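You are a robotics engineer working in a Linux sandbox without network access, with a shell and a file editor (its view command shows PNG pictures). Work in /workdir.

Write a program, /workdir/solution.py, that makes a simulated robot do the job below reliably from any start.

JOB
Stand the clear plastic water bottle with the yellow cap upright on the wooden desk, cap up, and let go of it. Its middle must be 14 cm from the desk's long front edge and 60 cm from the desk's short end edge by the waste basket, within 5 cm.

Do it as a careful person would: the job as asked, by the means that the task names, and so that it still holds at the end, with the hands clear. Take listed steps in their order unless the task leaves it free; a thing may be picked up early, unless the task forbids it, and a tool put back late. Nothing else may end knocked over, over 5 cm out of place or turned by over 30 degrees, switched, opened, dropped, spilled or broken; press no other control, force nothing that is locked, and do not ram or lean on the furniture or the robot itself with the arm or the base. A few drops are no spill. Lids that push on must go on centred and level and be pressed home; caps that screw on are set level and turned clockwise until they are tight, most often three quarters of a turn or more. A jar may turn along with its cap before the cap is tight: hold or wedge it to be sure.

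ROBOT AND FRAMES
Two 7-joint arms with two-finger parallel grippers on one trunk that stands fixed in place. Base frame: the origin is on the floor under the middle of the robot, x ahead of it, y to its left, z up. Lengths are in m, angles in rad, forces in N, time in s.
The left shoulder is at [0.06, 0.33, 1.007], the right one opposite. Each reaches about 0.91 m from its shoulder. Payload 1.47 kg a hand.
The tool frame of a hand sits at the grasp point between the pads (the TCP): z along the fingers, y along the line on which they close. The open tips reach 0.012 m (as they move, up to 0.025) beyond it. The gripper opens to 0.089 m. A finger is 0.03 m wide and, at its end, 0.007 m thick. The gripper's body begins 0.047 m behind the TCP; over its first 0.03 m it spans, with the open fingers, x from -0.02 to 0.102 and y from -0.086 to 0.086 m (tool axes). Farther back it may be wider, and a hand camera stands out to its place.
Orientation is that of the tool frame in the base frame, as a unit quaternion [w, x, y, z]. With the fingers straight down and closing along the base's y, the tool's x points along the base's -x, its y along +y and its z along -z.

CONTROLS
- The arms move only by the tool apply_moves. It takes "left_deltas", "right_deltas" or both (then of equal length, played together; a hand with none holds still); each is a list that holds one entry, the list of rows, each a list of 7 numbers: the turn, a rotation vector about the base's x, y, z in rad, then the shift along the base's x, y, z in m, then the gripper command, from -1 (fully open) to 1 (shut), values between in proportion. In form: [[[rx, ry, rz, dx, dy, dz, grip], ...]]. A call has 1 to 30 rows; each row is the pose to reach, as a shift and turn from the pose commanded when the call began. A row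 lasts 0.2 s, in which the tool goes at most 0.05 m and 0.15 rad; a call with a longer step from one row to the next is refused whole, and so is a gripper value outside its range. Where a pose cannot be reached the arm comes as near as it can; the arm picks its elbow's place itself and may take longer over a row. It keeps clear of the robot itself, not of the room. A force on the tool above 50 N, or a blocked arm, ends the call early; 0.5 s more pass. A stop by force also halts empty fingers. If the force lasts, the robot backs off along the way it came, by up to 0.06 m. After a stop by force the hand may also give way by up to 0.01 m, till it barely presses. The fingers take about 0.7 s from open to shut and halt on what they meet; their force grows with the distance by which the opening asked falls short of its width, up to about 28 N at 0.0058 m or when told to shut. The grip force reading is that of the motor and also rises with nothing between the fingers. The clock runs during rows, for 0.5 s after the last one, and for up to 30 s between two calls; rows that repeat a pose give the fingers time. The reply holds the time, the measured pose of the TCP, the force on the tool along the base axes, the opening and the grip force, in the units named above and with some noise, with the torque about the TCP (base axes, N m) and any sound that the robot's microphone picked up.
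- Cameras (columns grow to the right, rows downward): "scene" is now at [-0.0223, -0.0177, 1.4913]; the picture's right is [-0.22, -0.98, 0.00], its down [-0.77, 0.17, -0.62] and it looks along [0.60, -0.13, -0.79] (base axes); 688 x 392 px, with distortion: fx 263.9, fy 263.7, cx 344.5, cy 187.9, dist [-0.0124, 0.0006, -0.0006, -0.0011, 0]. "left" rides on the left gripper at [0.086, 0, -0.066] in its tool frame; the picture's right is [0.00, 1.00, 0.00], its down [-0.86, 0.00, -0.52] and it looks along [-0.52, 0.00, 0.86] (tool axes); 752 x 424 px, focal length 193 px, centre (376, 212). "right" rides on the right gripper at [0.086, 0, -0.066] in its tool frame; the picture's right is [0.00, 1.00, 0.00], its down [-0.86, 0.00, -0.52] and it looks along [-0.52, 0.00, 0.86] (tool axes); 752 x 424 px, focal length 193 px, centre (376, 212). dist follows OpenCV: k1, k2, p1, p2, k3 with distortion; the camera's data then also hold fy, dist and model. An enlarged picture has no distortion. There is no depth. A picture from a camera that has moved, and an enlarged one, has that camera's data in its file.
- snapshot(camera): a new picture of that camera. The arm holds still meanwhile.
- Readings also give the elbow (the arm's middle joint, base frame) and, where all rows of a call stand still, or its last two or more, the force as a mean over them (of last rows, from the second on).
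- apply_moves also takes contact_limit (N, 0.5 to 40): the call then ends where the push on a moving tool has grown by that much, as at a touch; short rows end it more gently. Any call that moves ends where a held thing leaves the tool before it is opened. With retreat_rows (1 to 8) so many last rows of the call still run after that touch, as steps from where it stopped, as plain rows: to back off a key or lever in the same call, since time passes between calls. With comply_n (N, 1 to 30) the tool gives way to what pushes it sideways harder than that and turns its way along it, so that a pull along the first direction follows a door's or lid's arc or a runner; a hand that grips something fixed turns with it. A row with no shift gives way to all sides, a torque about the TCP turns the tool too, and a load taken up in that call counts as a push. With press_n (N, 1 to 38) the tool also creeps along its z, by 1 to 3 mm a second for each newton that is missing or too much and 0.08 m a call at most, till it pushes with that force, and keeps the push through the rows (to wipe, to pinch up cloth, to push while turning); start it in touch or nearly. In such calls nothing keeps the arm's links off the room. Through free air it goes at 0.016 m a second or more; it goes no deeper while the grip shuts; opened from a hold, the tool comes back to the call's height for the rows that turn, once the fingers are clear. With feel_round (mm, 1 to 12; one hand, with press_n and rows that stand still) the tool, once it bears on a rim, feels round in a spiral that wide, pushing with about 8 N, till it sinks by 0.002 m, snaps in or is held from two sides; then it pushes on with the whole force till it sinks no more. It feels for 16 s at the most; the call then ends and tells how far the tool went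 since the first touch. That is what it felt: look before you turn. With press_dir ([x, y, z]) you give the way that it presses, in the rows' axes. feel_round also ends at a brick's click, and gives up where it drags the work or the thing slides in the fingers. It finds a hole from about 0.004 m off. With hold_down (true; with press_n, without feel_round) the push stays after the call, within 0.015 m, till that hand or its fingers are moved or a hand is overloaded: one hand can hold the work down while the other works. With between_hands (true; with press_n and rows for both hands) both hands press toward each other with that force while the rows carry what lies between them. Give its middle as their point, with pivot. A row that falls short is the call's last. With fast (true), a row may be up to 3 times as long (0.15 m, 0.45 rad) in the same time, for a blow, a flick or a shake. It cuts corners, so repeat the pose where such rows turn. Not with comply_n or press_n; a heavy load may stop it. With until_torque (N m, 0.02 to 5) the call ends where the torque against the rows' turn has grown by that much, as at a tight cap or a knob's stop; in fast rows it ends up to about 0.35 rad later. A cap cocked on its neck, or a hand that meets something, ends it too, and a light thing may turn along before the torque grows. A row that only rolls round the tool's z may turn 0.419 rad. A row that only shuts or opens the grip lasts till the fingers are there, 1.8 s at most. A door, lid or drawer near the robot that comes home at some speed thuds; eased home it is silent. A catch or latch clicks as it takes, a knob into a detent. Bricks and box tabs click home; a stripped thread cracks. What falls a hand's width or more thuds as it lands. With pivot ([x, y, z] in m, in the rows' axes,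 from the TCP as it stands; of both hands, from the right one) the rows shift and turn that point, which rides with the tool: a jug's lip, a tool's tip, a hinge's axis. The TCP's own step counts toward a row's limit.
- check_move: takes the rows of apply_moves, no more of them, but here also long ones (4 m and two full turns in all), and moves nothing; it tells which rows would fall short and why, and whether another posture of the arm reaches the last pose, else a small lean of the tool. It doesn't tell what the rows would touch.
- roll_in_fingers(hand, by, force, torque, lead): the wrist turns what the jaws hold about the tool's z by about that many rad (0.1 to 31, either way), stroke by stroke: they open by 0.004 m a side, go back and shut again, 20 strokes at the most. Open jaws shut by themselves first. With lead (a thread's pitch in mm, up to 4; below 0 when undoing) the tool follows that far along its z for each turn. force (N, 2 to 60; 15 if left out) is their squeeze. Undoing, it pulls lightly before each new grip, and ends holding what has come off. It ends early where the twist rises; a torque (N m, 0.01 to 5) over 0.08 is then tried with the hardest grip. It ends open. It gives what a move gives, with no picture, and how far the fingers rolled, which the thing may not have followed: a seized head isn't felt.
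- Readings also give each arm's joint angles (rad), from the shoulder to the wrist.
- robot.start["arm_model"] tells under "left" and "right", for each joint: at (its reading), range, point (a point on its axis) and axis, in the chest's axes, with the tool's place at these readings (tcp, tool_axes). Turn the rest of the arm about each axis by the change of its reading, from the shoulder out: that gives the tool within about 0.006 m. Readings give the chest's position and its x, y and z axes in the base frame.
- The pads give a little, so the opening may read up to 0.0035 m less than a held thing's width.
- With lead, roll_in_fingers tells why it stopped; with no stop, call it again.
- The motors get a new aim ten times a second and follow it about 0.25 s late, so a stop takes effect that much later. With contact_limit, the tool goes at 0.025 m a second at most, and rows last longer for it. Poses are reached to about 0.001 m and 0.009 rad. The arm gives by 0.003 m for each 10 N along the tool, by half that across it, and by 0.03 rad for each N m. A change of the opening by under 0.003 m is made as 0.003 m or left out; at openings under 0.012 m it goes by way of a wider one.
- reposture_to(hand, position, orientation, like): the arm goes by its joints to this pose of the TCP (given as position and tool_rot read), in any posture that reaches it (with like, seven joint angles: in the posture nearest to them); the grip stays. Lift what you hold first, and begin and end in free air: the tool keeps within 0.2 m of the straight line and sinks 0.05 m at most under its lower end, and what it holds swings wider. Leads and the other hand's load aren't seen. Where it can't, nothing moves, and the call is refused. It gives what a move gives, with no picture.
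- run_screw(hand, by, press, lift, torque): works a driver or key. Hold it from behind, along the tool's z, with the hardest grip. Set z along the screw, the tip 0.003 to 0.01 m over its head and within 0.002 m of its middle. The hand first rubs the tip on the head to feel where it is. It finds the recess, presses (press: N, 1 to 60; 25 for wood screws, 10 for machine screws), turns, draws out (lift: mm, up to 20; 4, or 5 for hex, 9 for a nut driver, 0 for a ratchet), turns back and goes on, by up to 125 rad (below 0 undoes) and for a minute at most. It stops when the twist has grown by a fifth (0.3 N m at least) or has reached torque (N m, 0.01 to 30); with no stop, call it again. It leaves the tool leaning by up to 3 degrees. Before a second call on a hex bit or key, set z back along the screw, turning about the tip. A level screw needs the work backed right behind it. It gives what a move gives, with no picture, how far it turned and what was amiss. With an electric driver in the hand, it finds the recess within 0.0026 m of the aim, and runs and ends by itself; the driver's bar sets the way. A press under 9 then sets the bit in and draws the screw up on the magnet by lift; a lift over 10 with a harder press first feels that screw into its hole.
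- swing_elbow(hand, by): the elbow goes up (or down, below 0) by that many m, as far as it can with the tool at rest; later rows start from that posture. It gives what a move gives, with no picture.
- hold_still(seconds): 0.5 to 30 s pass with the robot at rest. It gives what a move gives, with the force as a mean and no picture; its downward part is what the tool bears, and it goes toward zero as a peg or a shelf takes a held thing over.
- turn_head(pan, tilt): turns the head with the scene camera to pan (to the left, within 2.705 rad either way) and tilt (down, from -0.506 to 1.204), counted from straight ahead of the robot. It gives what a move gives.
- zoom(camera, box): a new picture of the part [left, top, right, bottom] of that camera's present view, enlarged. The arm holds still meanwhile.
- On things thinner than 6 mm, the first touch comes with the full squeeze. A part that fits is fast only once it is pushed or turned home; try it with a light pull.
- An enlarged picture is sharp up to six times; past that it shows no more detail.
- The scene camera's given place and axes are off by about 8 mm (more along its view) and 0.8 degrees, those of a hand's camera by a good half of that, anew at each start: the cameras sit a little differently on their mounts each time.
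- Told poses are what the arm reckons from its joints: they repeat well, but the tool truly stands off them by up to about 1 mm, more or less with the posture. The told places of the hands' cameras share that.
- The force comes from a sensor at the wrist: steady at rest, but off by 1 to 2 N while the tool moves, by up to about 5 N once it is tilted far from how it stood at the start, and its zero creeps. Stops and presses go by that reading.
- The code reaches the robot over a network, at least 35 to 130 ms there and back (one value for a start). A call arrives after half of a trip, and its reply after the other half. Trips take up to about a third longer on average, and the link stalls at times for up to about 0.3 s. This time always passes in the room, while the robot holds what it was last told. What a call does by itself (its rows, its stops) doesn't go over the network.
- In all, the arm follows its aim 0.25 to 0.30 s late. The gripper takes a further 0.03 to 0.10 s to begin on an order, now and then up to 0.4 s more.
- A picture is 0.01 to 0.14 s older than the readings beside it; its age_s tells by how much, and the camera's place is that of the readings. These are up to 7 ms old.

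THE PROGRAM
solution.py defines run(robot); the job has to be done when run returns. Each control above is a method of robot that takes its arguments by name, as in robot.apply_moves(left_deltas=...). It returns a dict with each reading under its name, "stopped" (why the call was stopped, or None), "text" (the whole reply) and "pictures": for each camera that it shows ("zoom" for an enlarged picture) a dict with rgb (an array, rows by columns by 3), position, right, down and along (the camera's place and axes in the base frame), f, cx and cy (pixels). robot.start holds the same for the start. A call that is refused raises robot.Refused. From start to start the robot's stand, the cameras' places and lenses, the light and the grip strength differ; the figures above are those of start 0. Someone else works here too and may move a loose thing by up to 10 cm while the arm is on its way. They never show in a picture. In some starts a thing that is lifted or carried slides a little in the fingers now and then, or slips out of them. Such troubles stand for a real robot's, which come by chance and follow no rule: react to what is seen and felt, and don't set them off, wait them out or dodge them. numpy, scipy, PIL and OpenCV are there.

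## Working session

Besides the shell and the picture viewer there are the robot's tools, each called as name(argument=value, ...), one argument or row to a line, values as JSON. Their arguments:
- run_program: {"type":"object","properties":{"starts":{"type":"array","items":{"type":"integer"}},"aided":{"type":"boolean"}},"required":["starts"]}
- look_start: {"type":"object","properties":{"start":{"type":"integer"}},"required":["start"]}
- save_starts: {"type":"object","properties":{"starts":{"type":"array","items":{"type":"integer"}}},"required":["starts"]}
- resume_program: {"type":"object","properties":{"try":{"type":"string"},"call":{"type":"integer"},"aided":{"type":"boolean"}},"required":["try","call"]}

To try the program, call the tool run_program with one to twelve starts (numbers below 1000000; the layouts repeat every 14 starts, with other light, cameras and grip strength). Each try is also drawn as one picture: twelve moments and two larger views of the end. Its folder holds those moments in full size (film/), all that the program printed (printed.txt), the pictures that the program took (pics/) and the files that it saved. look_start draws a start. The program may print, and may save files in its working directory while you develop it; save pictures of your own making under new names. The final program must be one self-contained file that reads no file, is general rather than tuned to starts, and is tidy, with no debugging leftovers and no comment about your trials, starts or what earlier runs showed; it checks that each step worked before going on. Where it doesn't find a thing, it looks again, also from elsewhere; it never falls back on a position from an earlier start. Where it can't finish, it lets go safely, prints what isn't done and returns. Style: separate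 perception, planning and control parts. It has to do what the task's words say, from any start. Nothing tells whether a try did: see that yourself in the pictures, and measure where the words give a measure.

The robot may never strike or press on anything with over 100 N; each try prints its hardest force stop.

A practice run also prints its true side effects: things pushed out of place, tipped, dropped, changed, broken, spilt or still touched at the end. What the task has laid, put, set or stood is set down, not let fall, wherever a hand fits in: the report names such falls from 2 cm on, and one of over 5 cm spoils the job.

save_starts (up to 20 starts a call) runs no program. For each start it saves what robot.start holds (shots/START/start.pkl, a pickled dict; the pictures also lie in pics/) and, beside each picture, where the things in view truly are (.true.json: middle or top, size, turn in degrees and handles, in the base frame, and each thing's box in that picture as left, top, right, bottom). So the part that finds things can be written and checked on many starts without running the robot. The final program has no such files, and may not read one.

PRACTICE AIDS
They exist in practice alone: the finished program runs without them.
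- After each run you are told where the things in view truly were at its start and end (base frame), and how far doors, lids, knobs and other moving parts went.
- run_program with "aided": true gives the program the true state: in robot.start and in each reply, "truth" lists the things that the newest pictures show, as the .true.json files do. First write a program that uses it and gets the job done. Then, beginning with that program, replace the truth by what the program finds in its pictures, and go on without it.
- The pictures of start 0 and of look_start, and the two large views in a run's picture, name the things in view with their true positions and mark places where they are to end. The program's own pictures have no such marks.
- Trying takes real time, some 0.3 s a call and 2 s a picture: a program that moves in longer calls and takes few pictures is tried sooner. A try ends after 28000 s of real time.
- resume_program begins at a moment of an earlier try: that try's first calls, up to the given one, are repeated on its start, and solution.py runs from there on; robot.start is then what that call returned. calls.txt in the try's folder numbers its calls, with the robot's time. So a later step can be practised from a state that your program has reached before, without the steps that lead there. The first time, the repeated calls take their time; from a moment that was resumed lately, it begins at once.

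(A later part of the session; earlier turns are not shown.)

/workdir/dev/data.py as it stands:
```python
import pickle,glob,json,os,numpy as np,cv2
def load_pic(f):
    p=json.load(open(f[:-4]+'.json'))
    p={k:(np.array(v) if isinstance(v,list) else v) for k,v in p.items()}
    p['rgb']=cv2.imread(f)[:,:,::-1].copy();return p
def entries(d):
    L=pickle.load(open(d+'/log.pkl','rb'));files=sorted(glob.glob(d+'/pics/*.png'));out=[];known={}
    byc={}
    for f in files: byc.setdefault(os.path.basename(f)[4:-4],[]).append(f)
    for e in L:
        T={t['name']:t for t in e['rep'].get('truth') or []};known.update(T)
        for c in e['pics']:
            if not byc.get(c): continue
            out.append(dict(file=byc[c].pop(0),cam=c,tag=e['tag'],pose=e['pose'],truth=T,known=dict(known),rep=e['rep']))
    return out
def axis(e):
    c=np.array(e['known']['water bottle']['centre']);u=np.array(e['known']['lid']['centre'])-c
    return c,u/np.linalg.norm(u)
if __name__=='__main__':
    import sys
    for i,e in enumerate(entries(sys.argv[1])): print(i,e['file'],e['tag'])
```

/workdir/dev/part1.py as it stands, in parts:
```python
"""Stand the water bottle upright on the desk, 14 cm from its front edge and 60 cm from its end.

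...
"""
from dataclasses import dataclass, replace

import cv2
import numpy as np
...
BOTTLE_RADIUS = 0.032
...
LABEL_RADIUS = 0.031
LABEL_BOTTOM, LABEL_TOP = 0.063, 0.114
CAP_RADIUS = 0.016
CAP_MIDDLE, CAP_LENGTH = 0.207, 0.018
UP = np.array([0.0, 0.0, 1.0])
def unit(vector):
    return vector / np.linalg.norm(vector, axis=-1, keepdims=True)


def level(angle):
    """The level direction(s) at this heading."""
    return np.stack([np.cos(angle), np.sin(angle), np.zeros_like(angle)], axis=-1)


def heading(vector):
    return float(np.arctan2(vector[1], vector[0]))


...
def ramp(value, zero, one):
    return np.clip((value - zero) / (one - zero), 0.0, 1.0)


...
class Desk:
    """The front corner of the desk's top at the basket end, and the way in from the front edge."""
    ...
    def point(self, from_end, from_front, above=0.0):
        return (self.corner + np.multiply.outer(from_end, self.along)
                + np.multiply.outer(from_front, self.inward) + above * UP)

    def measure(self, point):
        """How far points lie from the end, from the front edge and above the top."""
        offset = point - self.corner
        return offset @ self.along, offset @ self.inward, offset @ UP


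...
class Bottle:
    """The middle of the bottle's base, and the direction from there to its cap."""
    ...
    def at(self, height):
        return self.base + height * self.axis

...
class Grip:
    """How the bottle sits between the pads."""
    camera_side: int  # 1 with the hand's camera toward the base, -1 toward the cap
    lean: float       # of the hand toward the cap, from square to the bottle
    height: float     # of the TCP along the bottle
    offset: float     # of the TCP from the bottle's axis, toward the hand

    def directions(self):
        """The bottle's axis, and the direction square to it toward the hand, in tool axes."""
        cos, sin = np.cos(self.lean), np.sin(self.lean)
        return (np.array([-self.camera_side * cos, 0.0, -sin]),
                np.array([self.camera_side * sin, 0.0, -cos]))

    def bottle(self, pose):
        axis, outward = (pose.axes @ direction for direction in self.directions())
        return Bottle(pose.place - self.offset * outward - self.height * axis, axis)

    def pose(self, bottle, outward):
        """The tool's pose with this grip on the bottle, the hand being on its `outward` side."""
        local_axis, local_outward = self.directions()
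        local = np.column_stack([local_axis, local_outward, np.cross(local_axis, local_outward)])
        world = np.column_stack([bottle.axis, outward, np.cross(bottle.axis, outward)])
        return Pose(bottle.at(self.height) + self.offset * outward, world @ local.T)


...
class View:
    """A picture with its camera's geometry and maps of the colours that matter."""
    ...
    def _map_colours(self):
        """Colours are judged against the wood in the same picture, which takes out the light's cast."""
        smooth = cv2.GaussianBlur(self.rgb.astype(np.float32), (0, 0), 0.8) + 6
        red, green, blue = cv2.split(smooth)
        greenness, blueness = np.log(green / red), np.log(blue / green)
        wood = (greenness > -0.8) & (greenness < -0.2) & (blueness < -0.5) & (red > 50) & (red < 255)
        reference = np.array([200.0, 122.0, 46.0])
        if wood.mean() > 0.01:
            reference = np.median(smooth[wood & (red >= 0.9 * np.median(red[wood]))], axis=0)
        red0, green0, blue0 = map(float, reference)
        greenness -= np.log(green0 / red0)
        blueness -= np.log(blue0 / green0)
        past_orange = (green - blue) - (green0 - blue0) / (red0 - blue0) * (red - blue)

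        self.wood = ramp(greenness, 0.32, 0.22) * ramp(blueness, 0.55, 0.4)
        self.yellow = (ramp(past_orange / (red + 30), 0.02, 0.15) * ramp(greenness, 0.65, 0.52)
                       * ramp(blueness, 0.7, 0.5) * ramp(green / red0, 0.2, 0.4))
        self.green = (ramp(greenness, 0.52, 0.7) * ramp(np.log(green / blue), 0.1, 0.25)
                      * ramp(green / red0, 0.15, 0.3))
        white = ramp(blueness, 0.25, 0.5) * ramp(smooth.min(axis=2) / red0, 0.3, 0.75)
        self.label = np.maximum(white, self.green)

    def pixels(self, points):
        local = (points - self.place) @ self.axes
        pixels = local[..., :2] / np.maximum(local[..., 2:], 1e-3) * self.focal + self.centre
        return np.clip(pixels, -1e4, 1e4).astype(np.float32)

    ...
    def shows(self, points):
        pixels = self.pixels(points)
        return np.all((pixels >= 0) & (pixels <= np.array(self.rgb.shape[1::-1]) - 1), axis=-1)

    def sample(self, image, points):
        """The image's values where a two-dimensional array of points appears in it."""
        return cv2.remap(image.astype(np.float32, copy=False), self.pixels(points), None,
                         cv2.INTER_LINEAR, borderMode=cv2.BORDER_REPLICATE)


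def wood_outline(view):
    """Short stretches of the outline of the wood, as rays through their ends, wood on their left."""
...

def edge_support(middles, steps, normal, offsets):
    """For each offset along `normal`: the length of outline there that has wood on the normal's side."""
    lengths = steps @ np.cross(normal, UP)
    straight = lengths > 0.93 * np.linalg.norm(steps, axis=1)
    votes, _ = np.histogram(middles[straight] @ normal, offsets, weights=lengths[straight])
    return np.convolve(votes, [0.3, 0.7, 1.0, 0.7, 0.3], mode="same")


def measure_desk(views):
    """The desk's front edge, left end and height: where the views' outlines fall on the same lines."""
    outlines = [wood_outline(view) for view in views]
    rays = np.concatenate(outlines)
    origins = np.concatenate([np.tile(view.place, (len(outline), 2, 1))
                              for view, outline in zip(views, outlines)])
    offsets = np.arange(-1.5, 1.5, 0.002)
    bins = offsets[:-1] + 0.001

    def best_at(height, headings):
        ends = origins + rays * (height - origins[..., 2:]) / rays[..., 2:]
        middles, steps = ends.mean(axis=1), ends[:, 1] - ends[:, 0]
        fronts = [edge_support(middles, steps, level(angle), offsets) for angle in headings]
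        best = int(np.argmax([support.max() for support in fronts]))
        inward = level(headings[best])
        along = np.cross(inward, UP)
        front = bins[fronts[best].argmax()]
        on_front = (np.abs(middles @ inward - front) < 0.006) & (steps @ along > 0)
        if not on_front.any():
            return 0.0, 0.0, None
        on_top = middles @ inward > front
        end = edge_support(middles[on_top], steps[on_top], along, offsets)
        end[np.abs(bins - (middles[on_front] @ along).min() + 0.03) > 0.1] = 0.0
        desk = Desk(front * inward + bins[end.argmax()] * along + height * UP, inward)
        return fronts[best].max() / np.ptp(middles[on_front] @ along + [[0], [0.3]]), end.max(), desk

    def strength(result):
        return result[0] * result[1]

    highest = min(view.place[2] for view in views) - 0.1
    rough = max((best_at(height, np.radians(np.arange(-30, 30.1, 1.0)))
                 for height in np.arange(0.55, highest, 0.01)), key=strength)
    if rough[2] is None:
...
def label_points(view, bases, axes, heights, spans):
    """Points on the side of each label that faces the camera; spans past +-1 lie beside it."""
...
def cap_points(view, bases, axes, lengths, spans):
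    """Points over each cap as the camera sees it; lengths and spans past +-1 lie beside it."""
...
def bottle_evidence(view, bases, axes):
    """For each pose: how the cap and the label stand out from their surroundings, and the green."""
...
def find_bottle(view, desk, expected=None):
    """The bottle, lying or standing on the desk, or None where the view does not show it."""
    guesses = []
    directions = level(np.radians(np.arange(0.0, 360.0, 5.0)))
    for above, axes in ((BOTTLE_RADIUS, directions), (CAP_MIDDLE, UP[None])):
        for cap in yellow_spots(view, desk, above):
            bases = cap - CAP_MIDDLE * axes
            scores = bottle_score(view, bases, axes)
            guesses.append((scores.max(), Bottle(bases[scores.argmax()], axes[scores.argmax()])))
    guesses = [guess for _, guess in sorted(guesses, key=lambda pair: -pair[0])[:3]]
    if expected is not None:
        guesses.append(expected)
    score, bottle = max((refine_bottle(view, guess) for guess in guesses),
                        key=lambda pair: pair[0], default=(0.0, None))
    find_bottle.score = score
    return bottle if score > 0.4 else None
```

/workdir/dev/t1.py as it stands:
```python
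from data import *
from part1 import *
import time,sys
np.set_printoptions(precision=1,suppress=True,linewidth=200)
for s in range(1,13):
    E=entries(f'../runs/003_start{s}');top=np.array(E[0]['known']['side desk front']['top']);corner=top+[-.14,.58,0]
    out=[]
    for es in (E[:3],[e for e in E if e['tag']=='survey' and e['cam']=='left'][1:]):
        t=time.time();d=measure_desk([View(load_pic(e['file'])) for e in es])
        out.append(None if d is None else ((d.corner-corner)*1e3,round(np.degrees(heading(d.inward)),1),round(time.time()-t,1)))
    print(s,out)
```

```bash
cd /workdir/dev; cat > t2.py <<'E'
from data import *
from part1 import *
import time,sys,collections
np.set_printoptions(precision=0,suppress=True,linewidth=200)
res=collections.defaultdict(list)
for s in range(1,13):
    E=entries(f'../runs/003_start{s}');top=np.array(E[0]['known']['side desk front']['top']);corner=top+[-.14,.58,0]
    desk=Desk(corner+[0,0,.01*(-1)**s],np.array([1.,0,0]));cnt=collections.Counter()
    for e in E:
        if e['tag'] in('grip','lift','carry','set','observe'): continue
        key=(e['tag'],e['cam'],cnt[e['tag'],e['cam']]);cnt[e['tag'],e['cam']]+=1
        if 'lid' not in e['known']: e['known']['lid']=dict(centre=np.array(e['known']['water bottle']['centre'])+[0,.103,0])
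        c,u=axis(e);T=Bottle(c-.1065*u,u)
        v=View(load_pic(e['file']));t=time.time();b=find_bottle(v,desk,T if e['tag']=='back' and e['cam']=='left' else None)
        if b is None: res[key].append('%d:-(%.2f)'%(s,find_bottle.score))
        else: res[key].append('%d:%.2f%s%d'%(s,find_bottle.score,str(np.round((b.at(.1)-T.at(.1))*1e3).astype(int).tolist()).replace(' ',''),np.degrees(np.arccos(min(1,b.axis@u)))))
print(time.time()-t)
for k,v in res.items(): print(k,' '.join(v))
E
python3 t2.py
```

```text
0.5318460464477539
('', 'scene', 0) 1:0.76[-8,-9,-4]1 2:-(0.39) 3:0.64[7,1,-7]1 4:0.69[2,10,13]1 5:0.62[17,16,-4]2 6:0.78[-15,-6,11]0 7:0.69[16,1,-2]2 8:-(0.34) 9:0.68[20,10,-4]2 10:0.69[12,4,16]3 11:0.68[6,-14,-6]1 12:0.74[-5,3,8]2
('', 'right', 0) 1:0.59[14,8,-7]2 2:0.57[-4,-6,9]1 3:0.57[5,4,-5]1 4:0.51[-12,3,2]0 5:0.52[11,15,-9]2 6:0.58[-5,3,12]1 7:0.52[19,30,-7]2 8:0.55[106,140,9]102 9:0.57[6,14,-2]2 10:0.61[-6,0,9]1 11:0.55[9,19,-7]1 12:0.61[-6,-11,8]1
('', 'left', 0) 1:0.76[7,1,0]1 2:0.64[-10,2,12]0 3:0.76[4,0,6]0 4:0.82[-7,1,6]1 5:0.71[2,1,5]0 6:0.88[-3,-6,0]0 7:0.77[0,8,-3]0 8:0.74[-9,2,11]0 9:0.73[-2,3,1]0 10:0.60[-3,-3,13]0 11:0.52[19,-16,-12]0 12:-(0.39)
('survey', 'scene', 0) 1:0.74[-7,-9,-6]1 2:0.73[-47,-18,5]0 3:0.75[9,-1,-6]1 4:0.73[0,10,12]1 5:0.65[19,17,-2]2 6:0.80[-16,-5,12]0 7:0.72[15,3,-2]2 8:0.76[-13,1,12]2 9:0.76[19,9,-3]1 10:0.74[14,2,15]2 11:0.71[2,-13,-5]1 12:0.76[-10,2,8]1
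('survey', 'left', 0) 1:-(0.35) 2:-(0.31) 3:-(0.33) 4:-(0.33) 5:-(0.37) 6:-(0.36) 7:-(0.37) 8:-(0.32) 9:-(0.35) 10:-(0.32) 11:-(0.35) 12:-(0.31)
('survey', 'left', 1) 1:0.78[0,4,-4]0 2:0.61[-6,-3,9]0 3:0.86[1,0,6]0 4:0.86[2,-7,5]0 5:0.83[1,-5,7]0 6:0.86[3,-3,1]0 7:0.85[-10,-2,-4]0 8:0.75[-1,-4,6]0 9:0.83[-3,-3,-2]0 10:0.73[3,5,8]0 11:0.80[1,1,-8]0 12:0.83[-2,1,-3]0
('survey', 'left', 2) 1:0.68[-2,6,0]0 2:0.61[-7,-7,18]0 3:0.68[1,5,6]0 4:0.67[-2,-9,11]0 5:0.68[0,1,4]0 6:0.74[0,-7,8]0 7:0.74[-9,0,-1]0 8:0.67[-3,-7,13]0 9:0.72[-4,-3,0]0 10:0.71[2,0,14]0 11:0.71[-1,-1,-4]0 12:0.70[-3,-6,6]0
('hover0.15', 'left', 0) 1:0.68[-2,3,1]0 2:0.60[-6,-4,10]0 3:0.65[-1,4,8]0 4:0.64[-2,-7,8]0 5:0.66[-1,0,9]0 6:0.69[0,-5,3]0 7:0.67[-9,-1,-3]0 8:0.65[-2,-5,10]0 9:0.70[-4,-2,0]0 10:0.68[3,2,7]0 11:0.67[-1,-1,-6]0 12:0.67[0,-3,-3]0
('hover0.07', 'left', 0) 1:0.59[-1,1,2]0 2:0.50[-5,-4,9]0 3:0.54[-1,8,5]0 4:0.55[-1,-5,7]0 5:0.45[-1,15,-2]0 6:0.61[0,-5,1]0 7:0.60[-9,0,-2]0 8:0.57[-1,-3,6]0 9:0.60[-3,-1,-1]0 10:0.59[3,2,7]0 11:0.48[-1,-2,-10]0 12:0.45[1,-4,-3]0
('down', 'left', 0) 1:-(0.01) 2:-(0.07) 3:-(0.16) 4:-(0.09) 5:-(0.19) 6:-(0.11) 7:-(0.11) 8:-(0.10) 9:-(0.14) 10:-(0.24) 11:-(0.16) 12:-(0.14)
('back', 'left', 0) 1:0.48[-5,0,1]0 2:0.51[-6,4,1]0 3:0.41[-8,8,4]0 4:-(0.28) 5:0.41[-11,8,0]0 6:0.45[-8,-3,-1]0 7:0.46[4,2,0]0 8:0.44[-6,4,-3]0 9:0.47[-2,-2,0]0 10:0.47[-8,1,7]0 12:0.51[-3,-9,2]0
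('back', 'scene', 0) 1:0.72[-13,-14,-3]0 2:0.70[-51,-3,3]0 3:0.73[4,-4,-7]0 4:0.71[1,9,10]0 5:0.71[15,3,-2]0 6:0.76[-20,-2,8]0 7:0.69[13,-11,0]0 8:0.73[-13,1,13]0 9:0.74[17,3,-5]0 10:0.73[12,-3,14]0 12:0.72[-11,8,8]0
('back', 'right', 0) 1:0.75[10,6,-4]0 2:0.73[2,1,2]0 3:0.76[2,4,-3]0 4:0.65[0,-5,2]2 5:0.76[-2,4,-4]0 6:0.75[-6,0,3]0 7:0.73[1,-1,4]0 8:0.64[27,24,2]0 9:0.74[-1,7,2]0 10:0.76[-3,5,1]0 12:0.69[-7,-5,1]0
('lost', 'left', 0) 11:0.59[0,1,-6]1
('lost', 'scene', 0) 11:0.60[2,-12,-5]2
('lost', 'right', 0) 11:-(0.37)
```

```bash
cd /workdir/dev; cat > draw.py <<'E'
import numpy as np,cv2
def draw(S,v,b,size=260,text=''):
    im=v.rgb.copy();uv=v.pixels(np.array([b.at(.1),b.at(0),b.at(.216)]));h=max(30,np.linalg.norm(uv[1]-uv[2])*.75)
    k=size/(2*h);M=np.array([[k,0,size/2-k*uv[0,0]],[0,k,size/2-k*uv[0,1]]]);im=cv2.warpAffine(im,M,(size,size),flags=cv2.INTER_CUBIC)
    t=np.linspace(-1,1,12);hs=np.r_[[S.LABEL_BOTTOM]*12,[S.LABEL_TOP]*12]
    for P in(S.label_points(v,b.base[None],b.axis[None],hs,np.r_[t,t[::-1]])[0],S.cap_points(v,b.base[None],b.axis[None],np.array([-1,-1,1,1.]),np.array([-1,1,1,-1.]))[0]):
        cv2.polylines(im,[(v.pixels(P)@M[:,:2].T+M[:,2]).astype(np.int32)],True,(255,0,255),1)
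    cv2.putText(im,text,(2,12),0,.4,(0,255,255));return im
def sheet(ims,cols,f='/workdir/pics/v.png'):
    ims=list(ims)
    while len(ims)%cols: ims.append(ims[0]*0)
    cv2.imwrite(f,np.vstack([np.hstack(ims[i:i+cols]) for i in range(0,len(ims),cols)])[:,:,::-1])
E
sed -i 's/find_bottle.score = score/find_bottle.score, find_bottle.best = score, bottle/' part1.py
cat > t3.py <<'E'
from data import *
import part1 as S
from part1 import *
from draw import *
ims=[]
for s,tag,cam,k in[(8,'','right',0),(2,'','scene',0),(12,'','left',0),(5,'survey','left',0),(7,'survey','left',0),(11,'lost','right',0),(8,'back','right',0),(3,'back','left',0),(2,'hover0.15','left',0),(4,'hover0.15','left',0),(5,'hover0.07','left',0),(2,'survey','left',2)]:
    E=entries(f'../runs/003_start{s}');top=np.array(E[0]['known']['side desk front']['top']);corner=top+[-.14,.58,0]
    desk=Desk(corner+[0,0,.01*(-1)**s],np.array([1.,0,0]));e=[e for e in E if e['tag']==tag and e['cam']==cam][k]
    v=View(load_pic(e['file']));T=None
    if tag=='back' and cam=='left': c,u=axis(e);T=Bottle(c-.1065*u,u)
    find_bottle(v,desk,T);b=find_bottle.best
    ims.append(draw(S,v,b,240,'%d %s %.2f '%(s,cam,find_bottle.score)+str(np.round(np.ravel(bottle_evidence(v,b.base[None],b.axis[None])).astype(float),2))))
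sheet(ims,6)
E
python3 t3.py
```

```text
(no output)
```

View /workdir/pics/v.png

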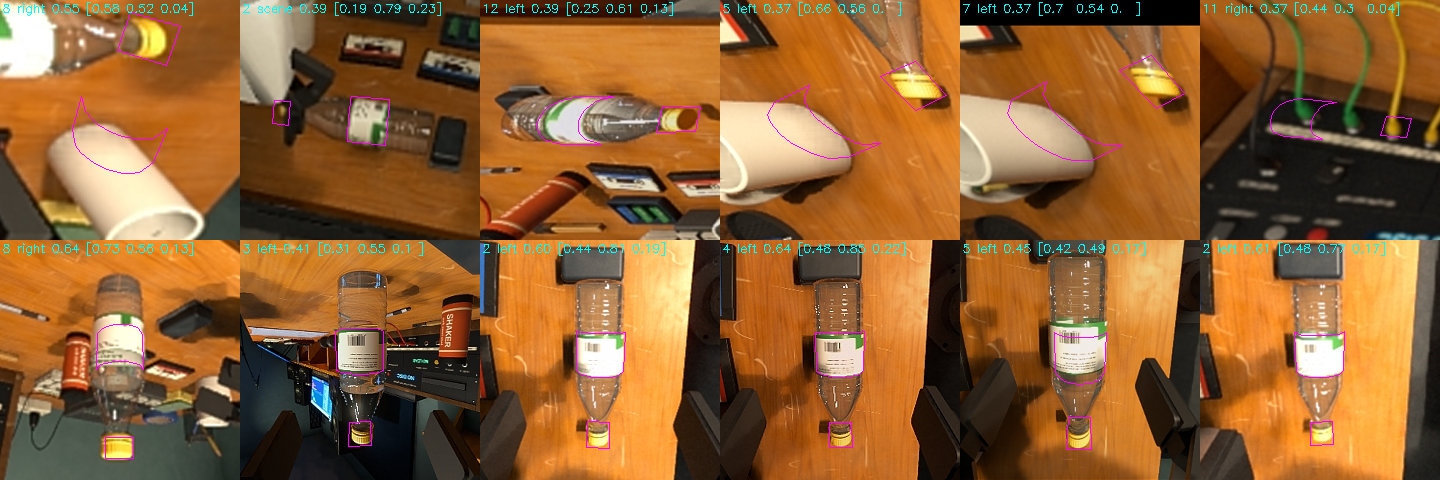

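```bash
cd /workdir/dev; python3 - <<'E'
s=open('part1.py').read()
i=s.index('def edge_support');head=s[:i]
head=head.replace('''    camera_side: int  # 1 with the hand's camera toward the base, -1 toward the cap
    lean: float       # of the hand toward the cap, from square to the bottle
    height: float     # of the TCP along the bottle
    offset: float     # of the TCP from the bottle's axis, toward the hand
''','''    lean: float    # of the hand toward the cap, from square to the bottle
    height: float  # of the TCP along the bottle
    offset: float  # of the TCP from the bottle's axis, toward the hand
''').replace('"""How the bottle sits between the pads."""','"""How the bottle sits between the pads. The hand\'s camera is on the side of its base."""').replace('''        return (np.array([-self.camera_side * cos, 0.0, -sin]),
                np.array([self.camera_side * sin, 0.0, -cos]))
''','''        return np.array([-cos, 0.0, -sin]), np.array([sin, 0.0, -cos])
''').replace("from dataclasses import dataclass, replace\n","from dataclasses import dataclass, replace\nfrom itertools import islice, product\n")
head+='''def edge_support(middles, steps, normal, offsets):
    """For each offset along `normal`: the stretches of outline there with wood on the normal's side."""
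    straight = steps @ np.cross(normal, UP) > 0.93 * np.linalg.norm(steps, axis=1)
    votes, _ = np.histogram(middles[straight] @ normal, offsets)
    return np.convolve(votes, [0.3, 0.7, 1.0, 0.7, 0.3], mode="same")


def measure_desk(views, heights):
    """The desk's front edge and left end, at that one of `heights` where the views agree best."""
    outlines = [wood_outline(view) for view in views]
    rays = np.concatenate(outlines)
    origins = np.concatenate([np.tile(view.place, (len(outline), 2, 1))
                              for view, outline in zip(views, outlines)])
    offsets = np.arange(-1.5, 1.5, 0.002)
    bins = offsets[:-1] + 0.001
    inwards = level(np.radians(np.arange(-30, 30.1, 0.5)))
    best_support, best_desk = 0.0, None
    for height in heights:
        ends = origins + rays * (height - origins[..., 2:]) / rays[..., 2:]
        middles, steps = ends.mean(axis=1), ends[:, 1] - ends[:, 0]
        fronts = np.array([edge_support(middles, steps, inward, offsets) for inward in inwards])
        if fronts.max() < 25:
            continue
        row, column = np.unravel_index(fronts.argmax(), fronts.shape)
        inward, front = inwards[row], bins[column]
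        along = np.cross(inward, UP)
        # The end edge lies about where the front edge stops.
        on_front = (np.abs(middles @ inward - front) < 0.006) & (steps @ along > 0)
        on_top = middles @ inward > front
        end = edge_support(middles[on_top], steps[on_top], along, offsets)
        end[np.abs(bins - (middles[on_front] @ along).min() + 0.03) > 0.1] = 0.0
        if end.max() >= 8 and fronts.max() + end.max() > best_support:
            best_support = fronts.max() + end.max()
            best_desk = Desk(front * inward + bins[end.argmax()] * along + height * UP, inward)
    return best_desk


def is_bare(view, desk, spot, radius):
    """Whether the view shows nothing but wood within `radius` of a spot on the desk."""
    from_end, from_front, _ = desk.measure(spot)
    along, inward = np.meshgrid(*[np.linspace(-radius, radius, 21)] * 2)
    points = desk.point(from_end + along, from_front + inward)
    disc = np.hypot(along, inward) <= radius
    wood = view.sample(np.maximum(view.wood, view.glare), points) * view.shows(points)
    return wood[disc].mean() > 0.93


def band_points(view, bases, axes, radius, heights, spans):
    """Points on the camera's side of a band round each bottle; spans past +-1 lie beside it."""
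    toward = view.place - bases
    toward -= np.sum(toward * axes, axis=1, keepdims=True) * axes
    distance = np.maximum(np.linalg.norm(toward, axis=1, keepdims=True), 1.1 * radius)
    toward = toward / distance
    angle = spans * np.arcsin(radius / distance)
    inside = np.maximum(radius ** 2 - (distance * np.sin(angle)) ** 2, 0.0)
    reach = distance * np.cos(angle) - np.sqrt(inside)
    return (bases[:, None] + heights[:, None] * axes[:, None]
            + (distance - reach * np.cos(angle))[..., None] * toward[:, None]
            + (reach * np.sin(angle))[..., None] * np.cross(axes, toward)[:, None])


def cap_points(view, bases, axes, rows, spans):
    """Points over each cap: its rim from below, rim and top from above. Past +-1 they lie beside it."""
    middles = bases + CAP_MIDDLE * axes
    sight = unit(middles - view.place)
    across = unit(np.cross(axes, sight) + 1e-9)
    cos = np.sum(sight * axes, axis=1, keepdims=True)
    half_length = CAP_LENGTH / 2 * np.sqrt(np.maximum(1 - cos ** 2, 0.0)) + CAP_RADIUS * np.abs(cos)
    whole = (middles[:, None] + (rows * half_length)[..., None] * np.cross(sight, across)[:, None]
             + (CAP_RADIUS * spans)[:, None] * across[:, None])
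    rim = band_points(view, bases, axes, CAP_RADIUS, CAP_MIDDLE + rows * CAP_LENGTH / 2, spans)
    return np.where(cos[..., None] > 0, rim, whole)


def cap_score(view, bases, axes):
    """For each pose: how well a yellow spot stands out, on all sides, where the cap would be."""
    rows, spans = (grid.ravel() for grid in np.meshgrid(*[np.arange(-7.5, 8) / 4.5] * 2))
    on_cap = np.abs(rows) ** 4 + np.abs(spans) ** 4 < 0.9
    points = cap_points(view, bases, axes, rows, spans)
    yellow = view.sample(view.yellow, points)
    sides = np.array([yellow[:, (out > 1.1) & (np.abs(other) < 1)].mean(axis=1) for out, other
                      in ((rows, spans), (-rows, spans), (spans, rows), (-spans, rows))])
    contrast = yellow[:, on_cap].mean(axis=1) - (sides.mean(axis=0) + sides.max(axis=0)) / 2
    return np.maximum(contrast, 0.0) * view.shows(points[:, on_cap]).mean(axis=1)


def label_score(view, bases, axes):
    """For each pose: how well a white band with a green hem stands out where the label would be."""
    rows, spans = (grid.ravel() for grid in np.meshgrid(*[np.arange(-11.5, 12) / 8] * 2))
    on_label = np.maximum(np.abs(rows), np.abs(spans)) < 1
    heights = (LABEL_BOTTOM + LABEL_TOP) / 2 + rows * (LABEL_TOP - LABEL_BOTTOM) / 2
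    points = band_points(view, bases, axes, LABEL_RADIUS, heights, spans)
    label = view.sample(view.label, points)
    contrast = label[:, on_label].mean(axis=1) - label[:, ~on_label].mean(axis=1)
    hem = view.sample(view.green, points[:, on_label & (rows < -0.5)]).mean(axis=1)
    return (np.maximum(contrast, 0.0) * (0.3 + 0.7 * ramp(hem, 0.01, 0.07))
            * view.shows(points[:, on_label]).mean(axis=1))


def bottle_score(view, bases, axes):
    return np.cbrt(cap_score(view, bases, axes) * label_score(view, bases, axes) ** 2)


def yellow_spots(view, desk, above, count=6):
    """The places, at this height over the desk, of the most cap-like yellow spots in the view."""
    from_end, from_front = np.meshgrid(np.arange(-0.05, 1.3, 0.003), np.arange(-0.1, 0.6, 0.003))
    points = desk.point(from_end, from_front, above)
    yellow = view.sample(view.yellow, points) * view.shows(points)
    contrast = cv2.blur(yellow, (7, 7)) - cv2.blur(yellow, (21, 21))
    peaks = (contrast == maximum_filter(contrast, 11)) & (contrast > 0.1)
    return points[peaks][np.argsort(-contrast[peaks])[:count]]


def refine_bottle(view, guess, score=bottle_score, turn_spread=0.08):
    """The best score near a guess and its pose, shifted and turned about the vertical."""
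    pivot = (LABEL_TOP + CAP_MIDDLE) / 2
    sight = np.append(guess.at(pivot) - view.place, 0.0)
    mean = np.zeros(4)
    spread = np.diag([0.007, 0.007, 0.007, turn_spread]) ** 2 + 0.06 ** 2 * np.outer(sight, sight)
    random = np.random.default_rng(0)

    def poses(changes):
        axes = Rotation.from_rotvec(changes[:, 3:] * UP).apply(guess.axis)
        return guess.at(pivot) + changes[:, :3] - pivot * axes, axes

    for _ in range(10):
        changes = random.multivariate_normal(mean, spread, 150)
        scores = score(view, *poses(changes)) - 0.03 * (changes[:, 2] / 0.02) ** 2
        best = changes[np.argsort(-scores)[:20]]
        mean, spread = best.mean(axis=0), 0.7 * np.cov(best.T) + 0.3 * spread
    bases, axes = poses(mean[None])
    return float(score(view, bases, axes)[0]), Bottle(bases[0], axes[0])


def find_bottle(view, desk, expected=None):
    """The score and the pose of the likeliest bottle, lying or standing on the desk."""
    guesses = []
    directions = level(np.radians(np.arange(0.0, 360.0, 5.0)))
    for above, axes in ((BOTTLE_RADIUS, directions), (CAP_MIDDLE, UP[None])):
        for cap in yellow_spots(view, desk, above):
            bases = cap - CAP_MIDDLE * axes
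            scores = bottle_score(view, bases, axes)
            guesses.append((scores.max(), Bottle(bases[scores.argmax()], axes[scores.argmax()])))
    guesses = [guess for _, guess in sorted(guesses, key=lambda pair: -pair[0])[:3]]
    if expected is not None:
        guesses.append(expected)
    return max((refine_bottle(view, guess) for guess in guesses),
               key=lambda pair: pair[0], default=(0.0, None))


class LabelTracker:
    """Follows the label's print in the holding hand's camera, to tell how the bottle has slid."""

    STEP = 0.0008
    ROWS_BELOW, ROWS_ABOVE, COLUMNS_BESIDE = 55, 25, 18

    def __init__(self, view, pose, grip):
        self.first = grip
        self.heights = np.arange(LABEL_BOTTOM, LABEL_TOP, self.STEP) - grip.height
        self.arcs = np.arange(-0.025, 0.025, self.STEP)
        rolled_out = self._roll_out(view, self._shading(view), pose, grip.lean, grip.offset)
        self.print = rolled_out[self.ROWS_BELOW:-self.ROWS_ABOVE,
                                self.COLUMNS_BESIDE:-self.COLUMNS_BESIDE].copy()

    @staticmethod
    def _shading(view):
        return np.log(view.rgb[..., 0].astype(np.float32) + 8)

    def _roll_out(self, view, shading, pose, lean, offset):
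        """The bottle's wall about the label, flat and freed of the lighting, for one way of sitting."""
        heights = self.heights[0] + self.STEP * np.arange(-self.ROWS_BELOW,
                                                          len(self.heights) + self.ROWS_ABOVE)
        angles = (self.arcs[0] + self.STEP * np.arange(-self.COLUMNS_BESIDE, len(self.arcs)
                                                       + self.COLUMNS_BESIDE)) / LABEL_RADIUS
        axis, outward = (pose.axes @ way for way in Grip(lean, 0.0, offset).directions())
        ring = np.outer(np.cos(angles), outward) + np.outer(np.sin(angles), pose.axes[:, 1])
        points = pose.place - offset * outward + heights[:, None, None] * axis + LABEL_RADIUS * ring
        flat = view.sample(shading, points)
        detail = cv2.GaussianBlur(flat, (0, 0), 0.9) - cv2.GaussianBlur(flat, (0, 0), 3.0)
        return detail / np.sqrt(cv2.GaussianBlur(detail ** 2, (0, 0), 5.0) + 0.02 ** 2)

    def locate(self, view, pose):
        """How well the print matches (0 to 1), and the grip at which it matches best."""
        shading = self._shading(view)

        def match(lean, offset):
            flat = self._roll_out(view, shading, pose, lean, offset)
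            _, fit, _, (_, row) = cv2.minMaxLoc(cv2.matchTemplate(flat, self.print, cv2.TM_CCOEFF_NORMED))
            return fit, Grip(lean, self.first.height - (row - self.ROWS_BELOW) * self.STEP, offset)

        def best_about(grip, leans, offsets):
            return max((match(grip.lean + lean, grip.offset + offset)
                        for lean, offset in product(leans, offsets)), key=lambda pair: pair[0])

        fit, grip = best_about(self.first, np.radians(np.arange(-45, 46, 5)), np.arange(-9, 28, 3) / 1000)
        for scale in (0.5, 0.25, 0.125):
            steps = scale * np.arange(-2, 3)
            fit, grip = best_about(grip, np.radians(5) * steps, 0.003 * steps)
        return fit, grip
'''
head=head.replace("        self.label = np.maximum(white, self.green)\n","        self.label = np.maximum(white, self.green)\n        self.glare = ramp(red / red0, 1.0, 1.1) * ramp(blue / red, 0.8, 0.7)\n")
open('part1.py','w').write(head)
s=open('t2.py').read()
s=s.replace("b=find_bottle(v,desk,T if e['tag']=='back' and e['cam']=='left' else None)","sc,b=find_bottle(v,desk,T if e['tag']=='back' and e['cam']=='left' else None) if e['tag']!='down' else refine_bottle(v,T,label_score,0.);b=b if sc>.4 else None").replace('find_bottle.score','sc')
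open('t2.py','w').write(s)
s=open('t1.py').read()
s=s.replace("for e in es])","for e in es],[.75] if len(es)==3 else np.arange(.65,.85,.004))").replace("round(np.degrees(heading(d.inward)),1)","round(float(np.degrees(heading(d.inward))),1)")
open('t1.py','w').write(s)
s=open('draw.py').read().replace("S.label_points(v,b.base[None],b.axis[None],hs","S.band_points(v,b.base[None],b.axis[None],S.LABEL_RADIUS,hs");open('draw.py','w').write(s)
E
python3 t1.py; python3 t2.py | grep -v "^('', 'scene\|^('survey', 'scene\|^('back', 'scene"
```

```text
1 [(array([ -5.2, -13.7,   0. ]), -0.5, 0.2), (array([ 21., -45.,  92.]), 0.0, 0.7)]
2 [(array([-13.,  -3.,   0.]), 0.0, 0.1), (array([-5.3, -4.2,  0. ]), 0.5, 0.7)]
3 [(array([-5.,  7.,  0.]), 0.0, 0.1), (array([-2.9,  1.4,  8. ]), 0.5, 0.7)]
4 [(array([-17., -23.,   0.]), 0.0, 0.1), (array([-0.9, -4.2, -4. ]), 0.5, 0.7)]
5 [(array([-6.5, 12.3,  0. ]), -0.5, 0.1), (array([ 15., -37.,  72.]), 0.0, 0.6)]
6 [(array([ 0.9, -5.4,  0. ]), -0.5, 0.1), (array([  1.,   3., -12.]), 0.0, 0.6)]
7 [(array([-9., -1.,  0.]), 0.0, 0.1), (array([-7., -3., -4.]), 0.0, 0.6)]
8 [(array([-19.3,  -0.4,   0. ]), 0.5, 0.1), (array([ 21., -53.,  96.]), 0.0, 0.7)]
9 [(array([-5., 11.,  0.]), 0.0, 0.1), (array([ -7.,   5., -12.]), 0.0, 0.7)]
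10 [(array([-11.,   3.,   0.]), 0.0, 0.1), (array([ 3. ,  5.8, -4. ]), 0.5, 0.6)]
11 [(array([-12.5,  10.3,   0. ]), -0.5, 0.1), (array([ -1.4,   3.8, -16. ]), 0.5, 0.6)]
12 [(array([-13., 139.,   0.]), 0.0, 0.1), (array([ -1.,   7., -20.]), 0.0, 0.6)]
0.6038033962249756
('', 'right', 0) 1:-(0.36) 2:-(0.34) 3:-(0.28) 4:-(0.26) 5:-(0.23) 6:-(0.16) 7:-(0.27) 8:0.42[105,142,13]102 9:-(0.27) 10:-(0.25) 11:-(0.36) 12:-(0.26)
('', 'left', 0) 1:0.78[5,1,2]1 2:0.67[-7,0,9]0 3:0.80[0,0,11]0 4:0.84[-5,0,4]2 5:-(0.23) 6:0.89[-3,-6,-1]0 7:0.77[1,7,-3]0 8:0.73[-4,1,6]0 9:0.75[-2,1,1]0 10:0.61[1,-5,10]1 11:0.56[19,-15,-12]0 12:0.51[-1,3,-11]0
('survey', 'left', 0) 1:-(0.26) 2:-(0.23) 3:-(0.24) 4:-(0.24) 5:-(0.27) 6:-(0.26) 7:-(0.27) 8:-(0.24) 9:-(0.25) 10:-(0.25) 11:-(0.26) 12:-(0.24)
('survey', 'left', 1) 1:0.82[0,3,-4]0 2:0.69[-6,-3,8]0 3:0.87[1,0,7]0 4:0.86[2,-7,5]0 5:0.87[1,-5,7]0 6:0.87[3,-4,-1]0 7:0.87[-10,-2,-4]0 8:0.80[-1,-5,4]0 9:0.84[-3,-3,-3]0 10:0.75[4,3,5]0 11:0.82[1,0,-9]0 12:0.86[-1,0,-8]0
('survey', 'left', 2) 1:0.79[-2,2,0]0 2:0.66[-6,-10,14]0 3:0.81[0,1,7]0 4:0.84[-1,-8,4]0 5:0.81[-1,-4,7]0 6:0.81[2,-6,-2]0 7:0.79[-9,-2,-4]0 8:0.80[-2,-6,5]0 9:0.78[-3,-4,-4]0 10:0.72[3,-2,8]0 11:0.77[0,-2,-8]0 12:0.80[-2,-6,-3]1
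('hover0.15', 'left', 0) 1:-(0.27) 2:-(0.15) 3:-(0.27) 4:-(0.25) 5:-(0.28) 6:-(0.20) 7:-(0.24) 8:-(0.14) 9:-(0.27) 10:-(0.25) 11:-(0.27) 12:-(0.25)
('hover0.07', 'left', 0) 1:-(0.20) 2:-(0.27) 3:-(0.30) 4:-(0.29) 5:-(0.18) 6:-(0.11) 7:-(0.12) 8:-(0.07) 9:-(0.19) 10:-(0.26) 11:-(0.24) 12:-(0.18)
('down', 'left', 0) 1:0.77[-1,-7,-4]0 2:0.77[-3,-8,6]0 3:0.78[0,-5,8]0 4:0.74[-2,-7,-1]0 5:0.79[2,-9,9]0 6:0.79[1,-8,-5]0 7:0.80[-8,-7,-6]0 8:0.76[-2,-6,-1]0 9:0.78[-1,-8,-4]0 10:0.78[4,-5,4]0 11:0.78[0,-8,-12]0 12:0.80[2,-7,-9]0
('back', 'left', 0) 1:0.60[-3,-3,1]0 2:0.65[-3,1,1]0 3:0.56[-5,5,3]0 4:-(0.27) 5:0.54[-9,6,-1]0 6:0.59[-4,-8,-2]0 7:0.58[7,-2,-1]0 8:0.58[-3,1,-4]0 9:0.59[0,-5,-1]0 10:0.62[-5,-2,6]0 12:0.61[1,-13,0]0
('back', 'right', 0) 1:0.73[10,6,-4]0 2:0.72[0,-1,4]0 3:0.75[4,5,-4]0 4:0.75[6,1,-4]1 5:0.75[-1,5,-5]0 6:0.74[-7,-2,4]0 7:-(0.11) 8:-(0.30) 9:0.73[-2,7,2]0 10:-(0.29) 12:0.73[7,6,-2]0
('lost', 'left', 0) 11:-(0.10)
('lost', 'scene', 0) 11:0.66[-1,-15,-2]1
('lost', 'right', 0) 11:-(0.31)
```

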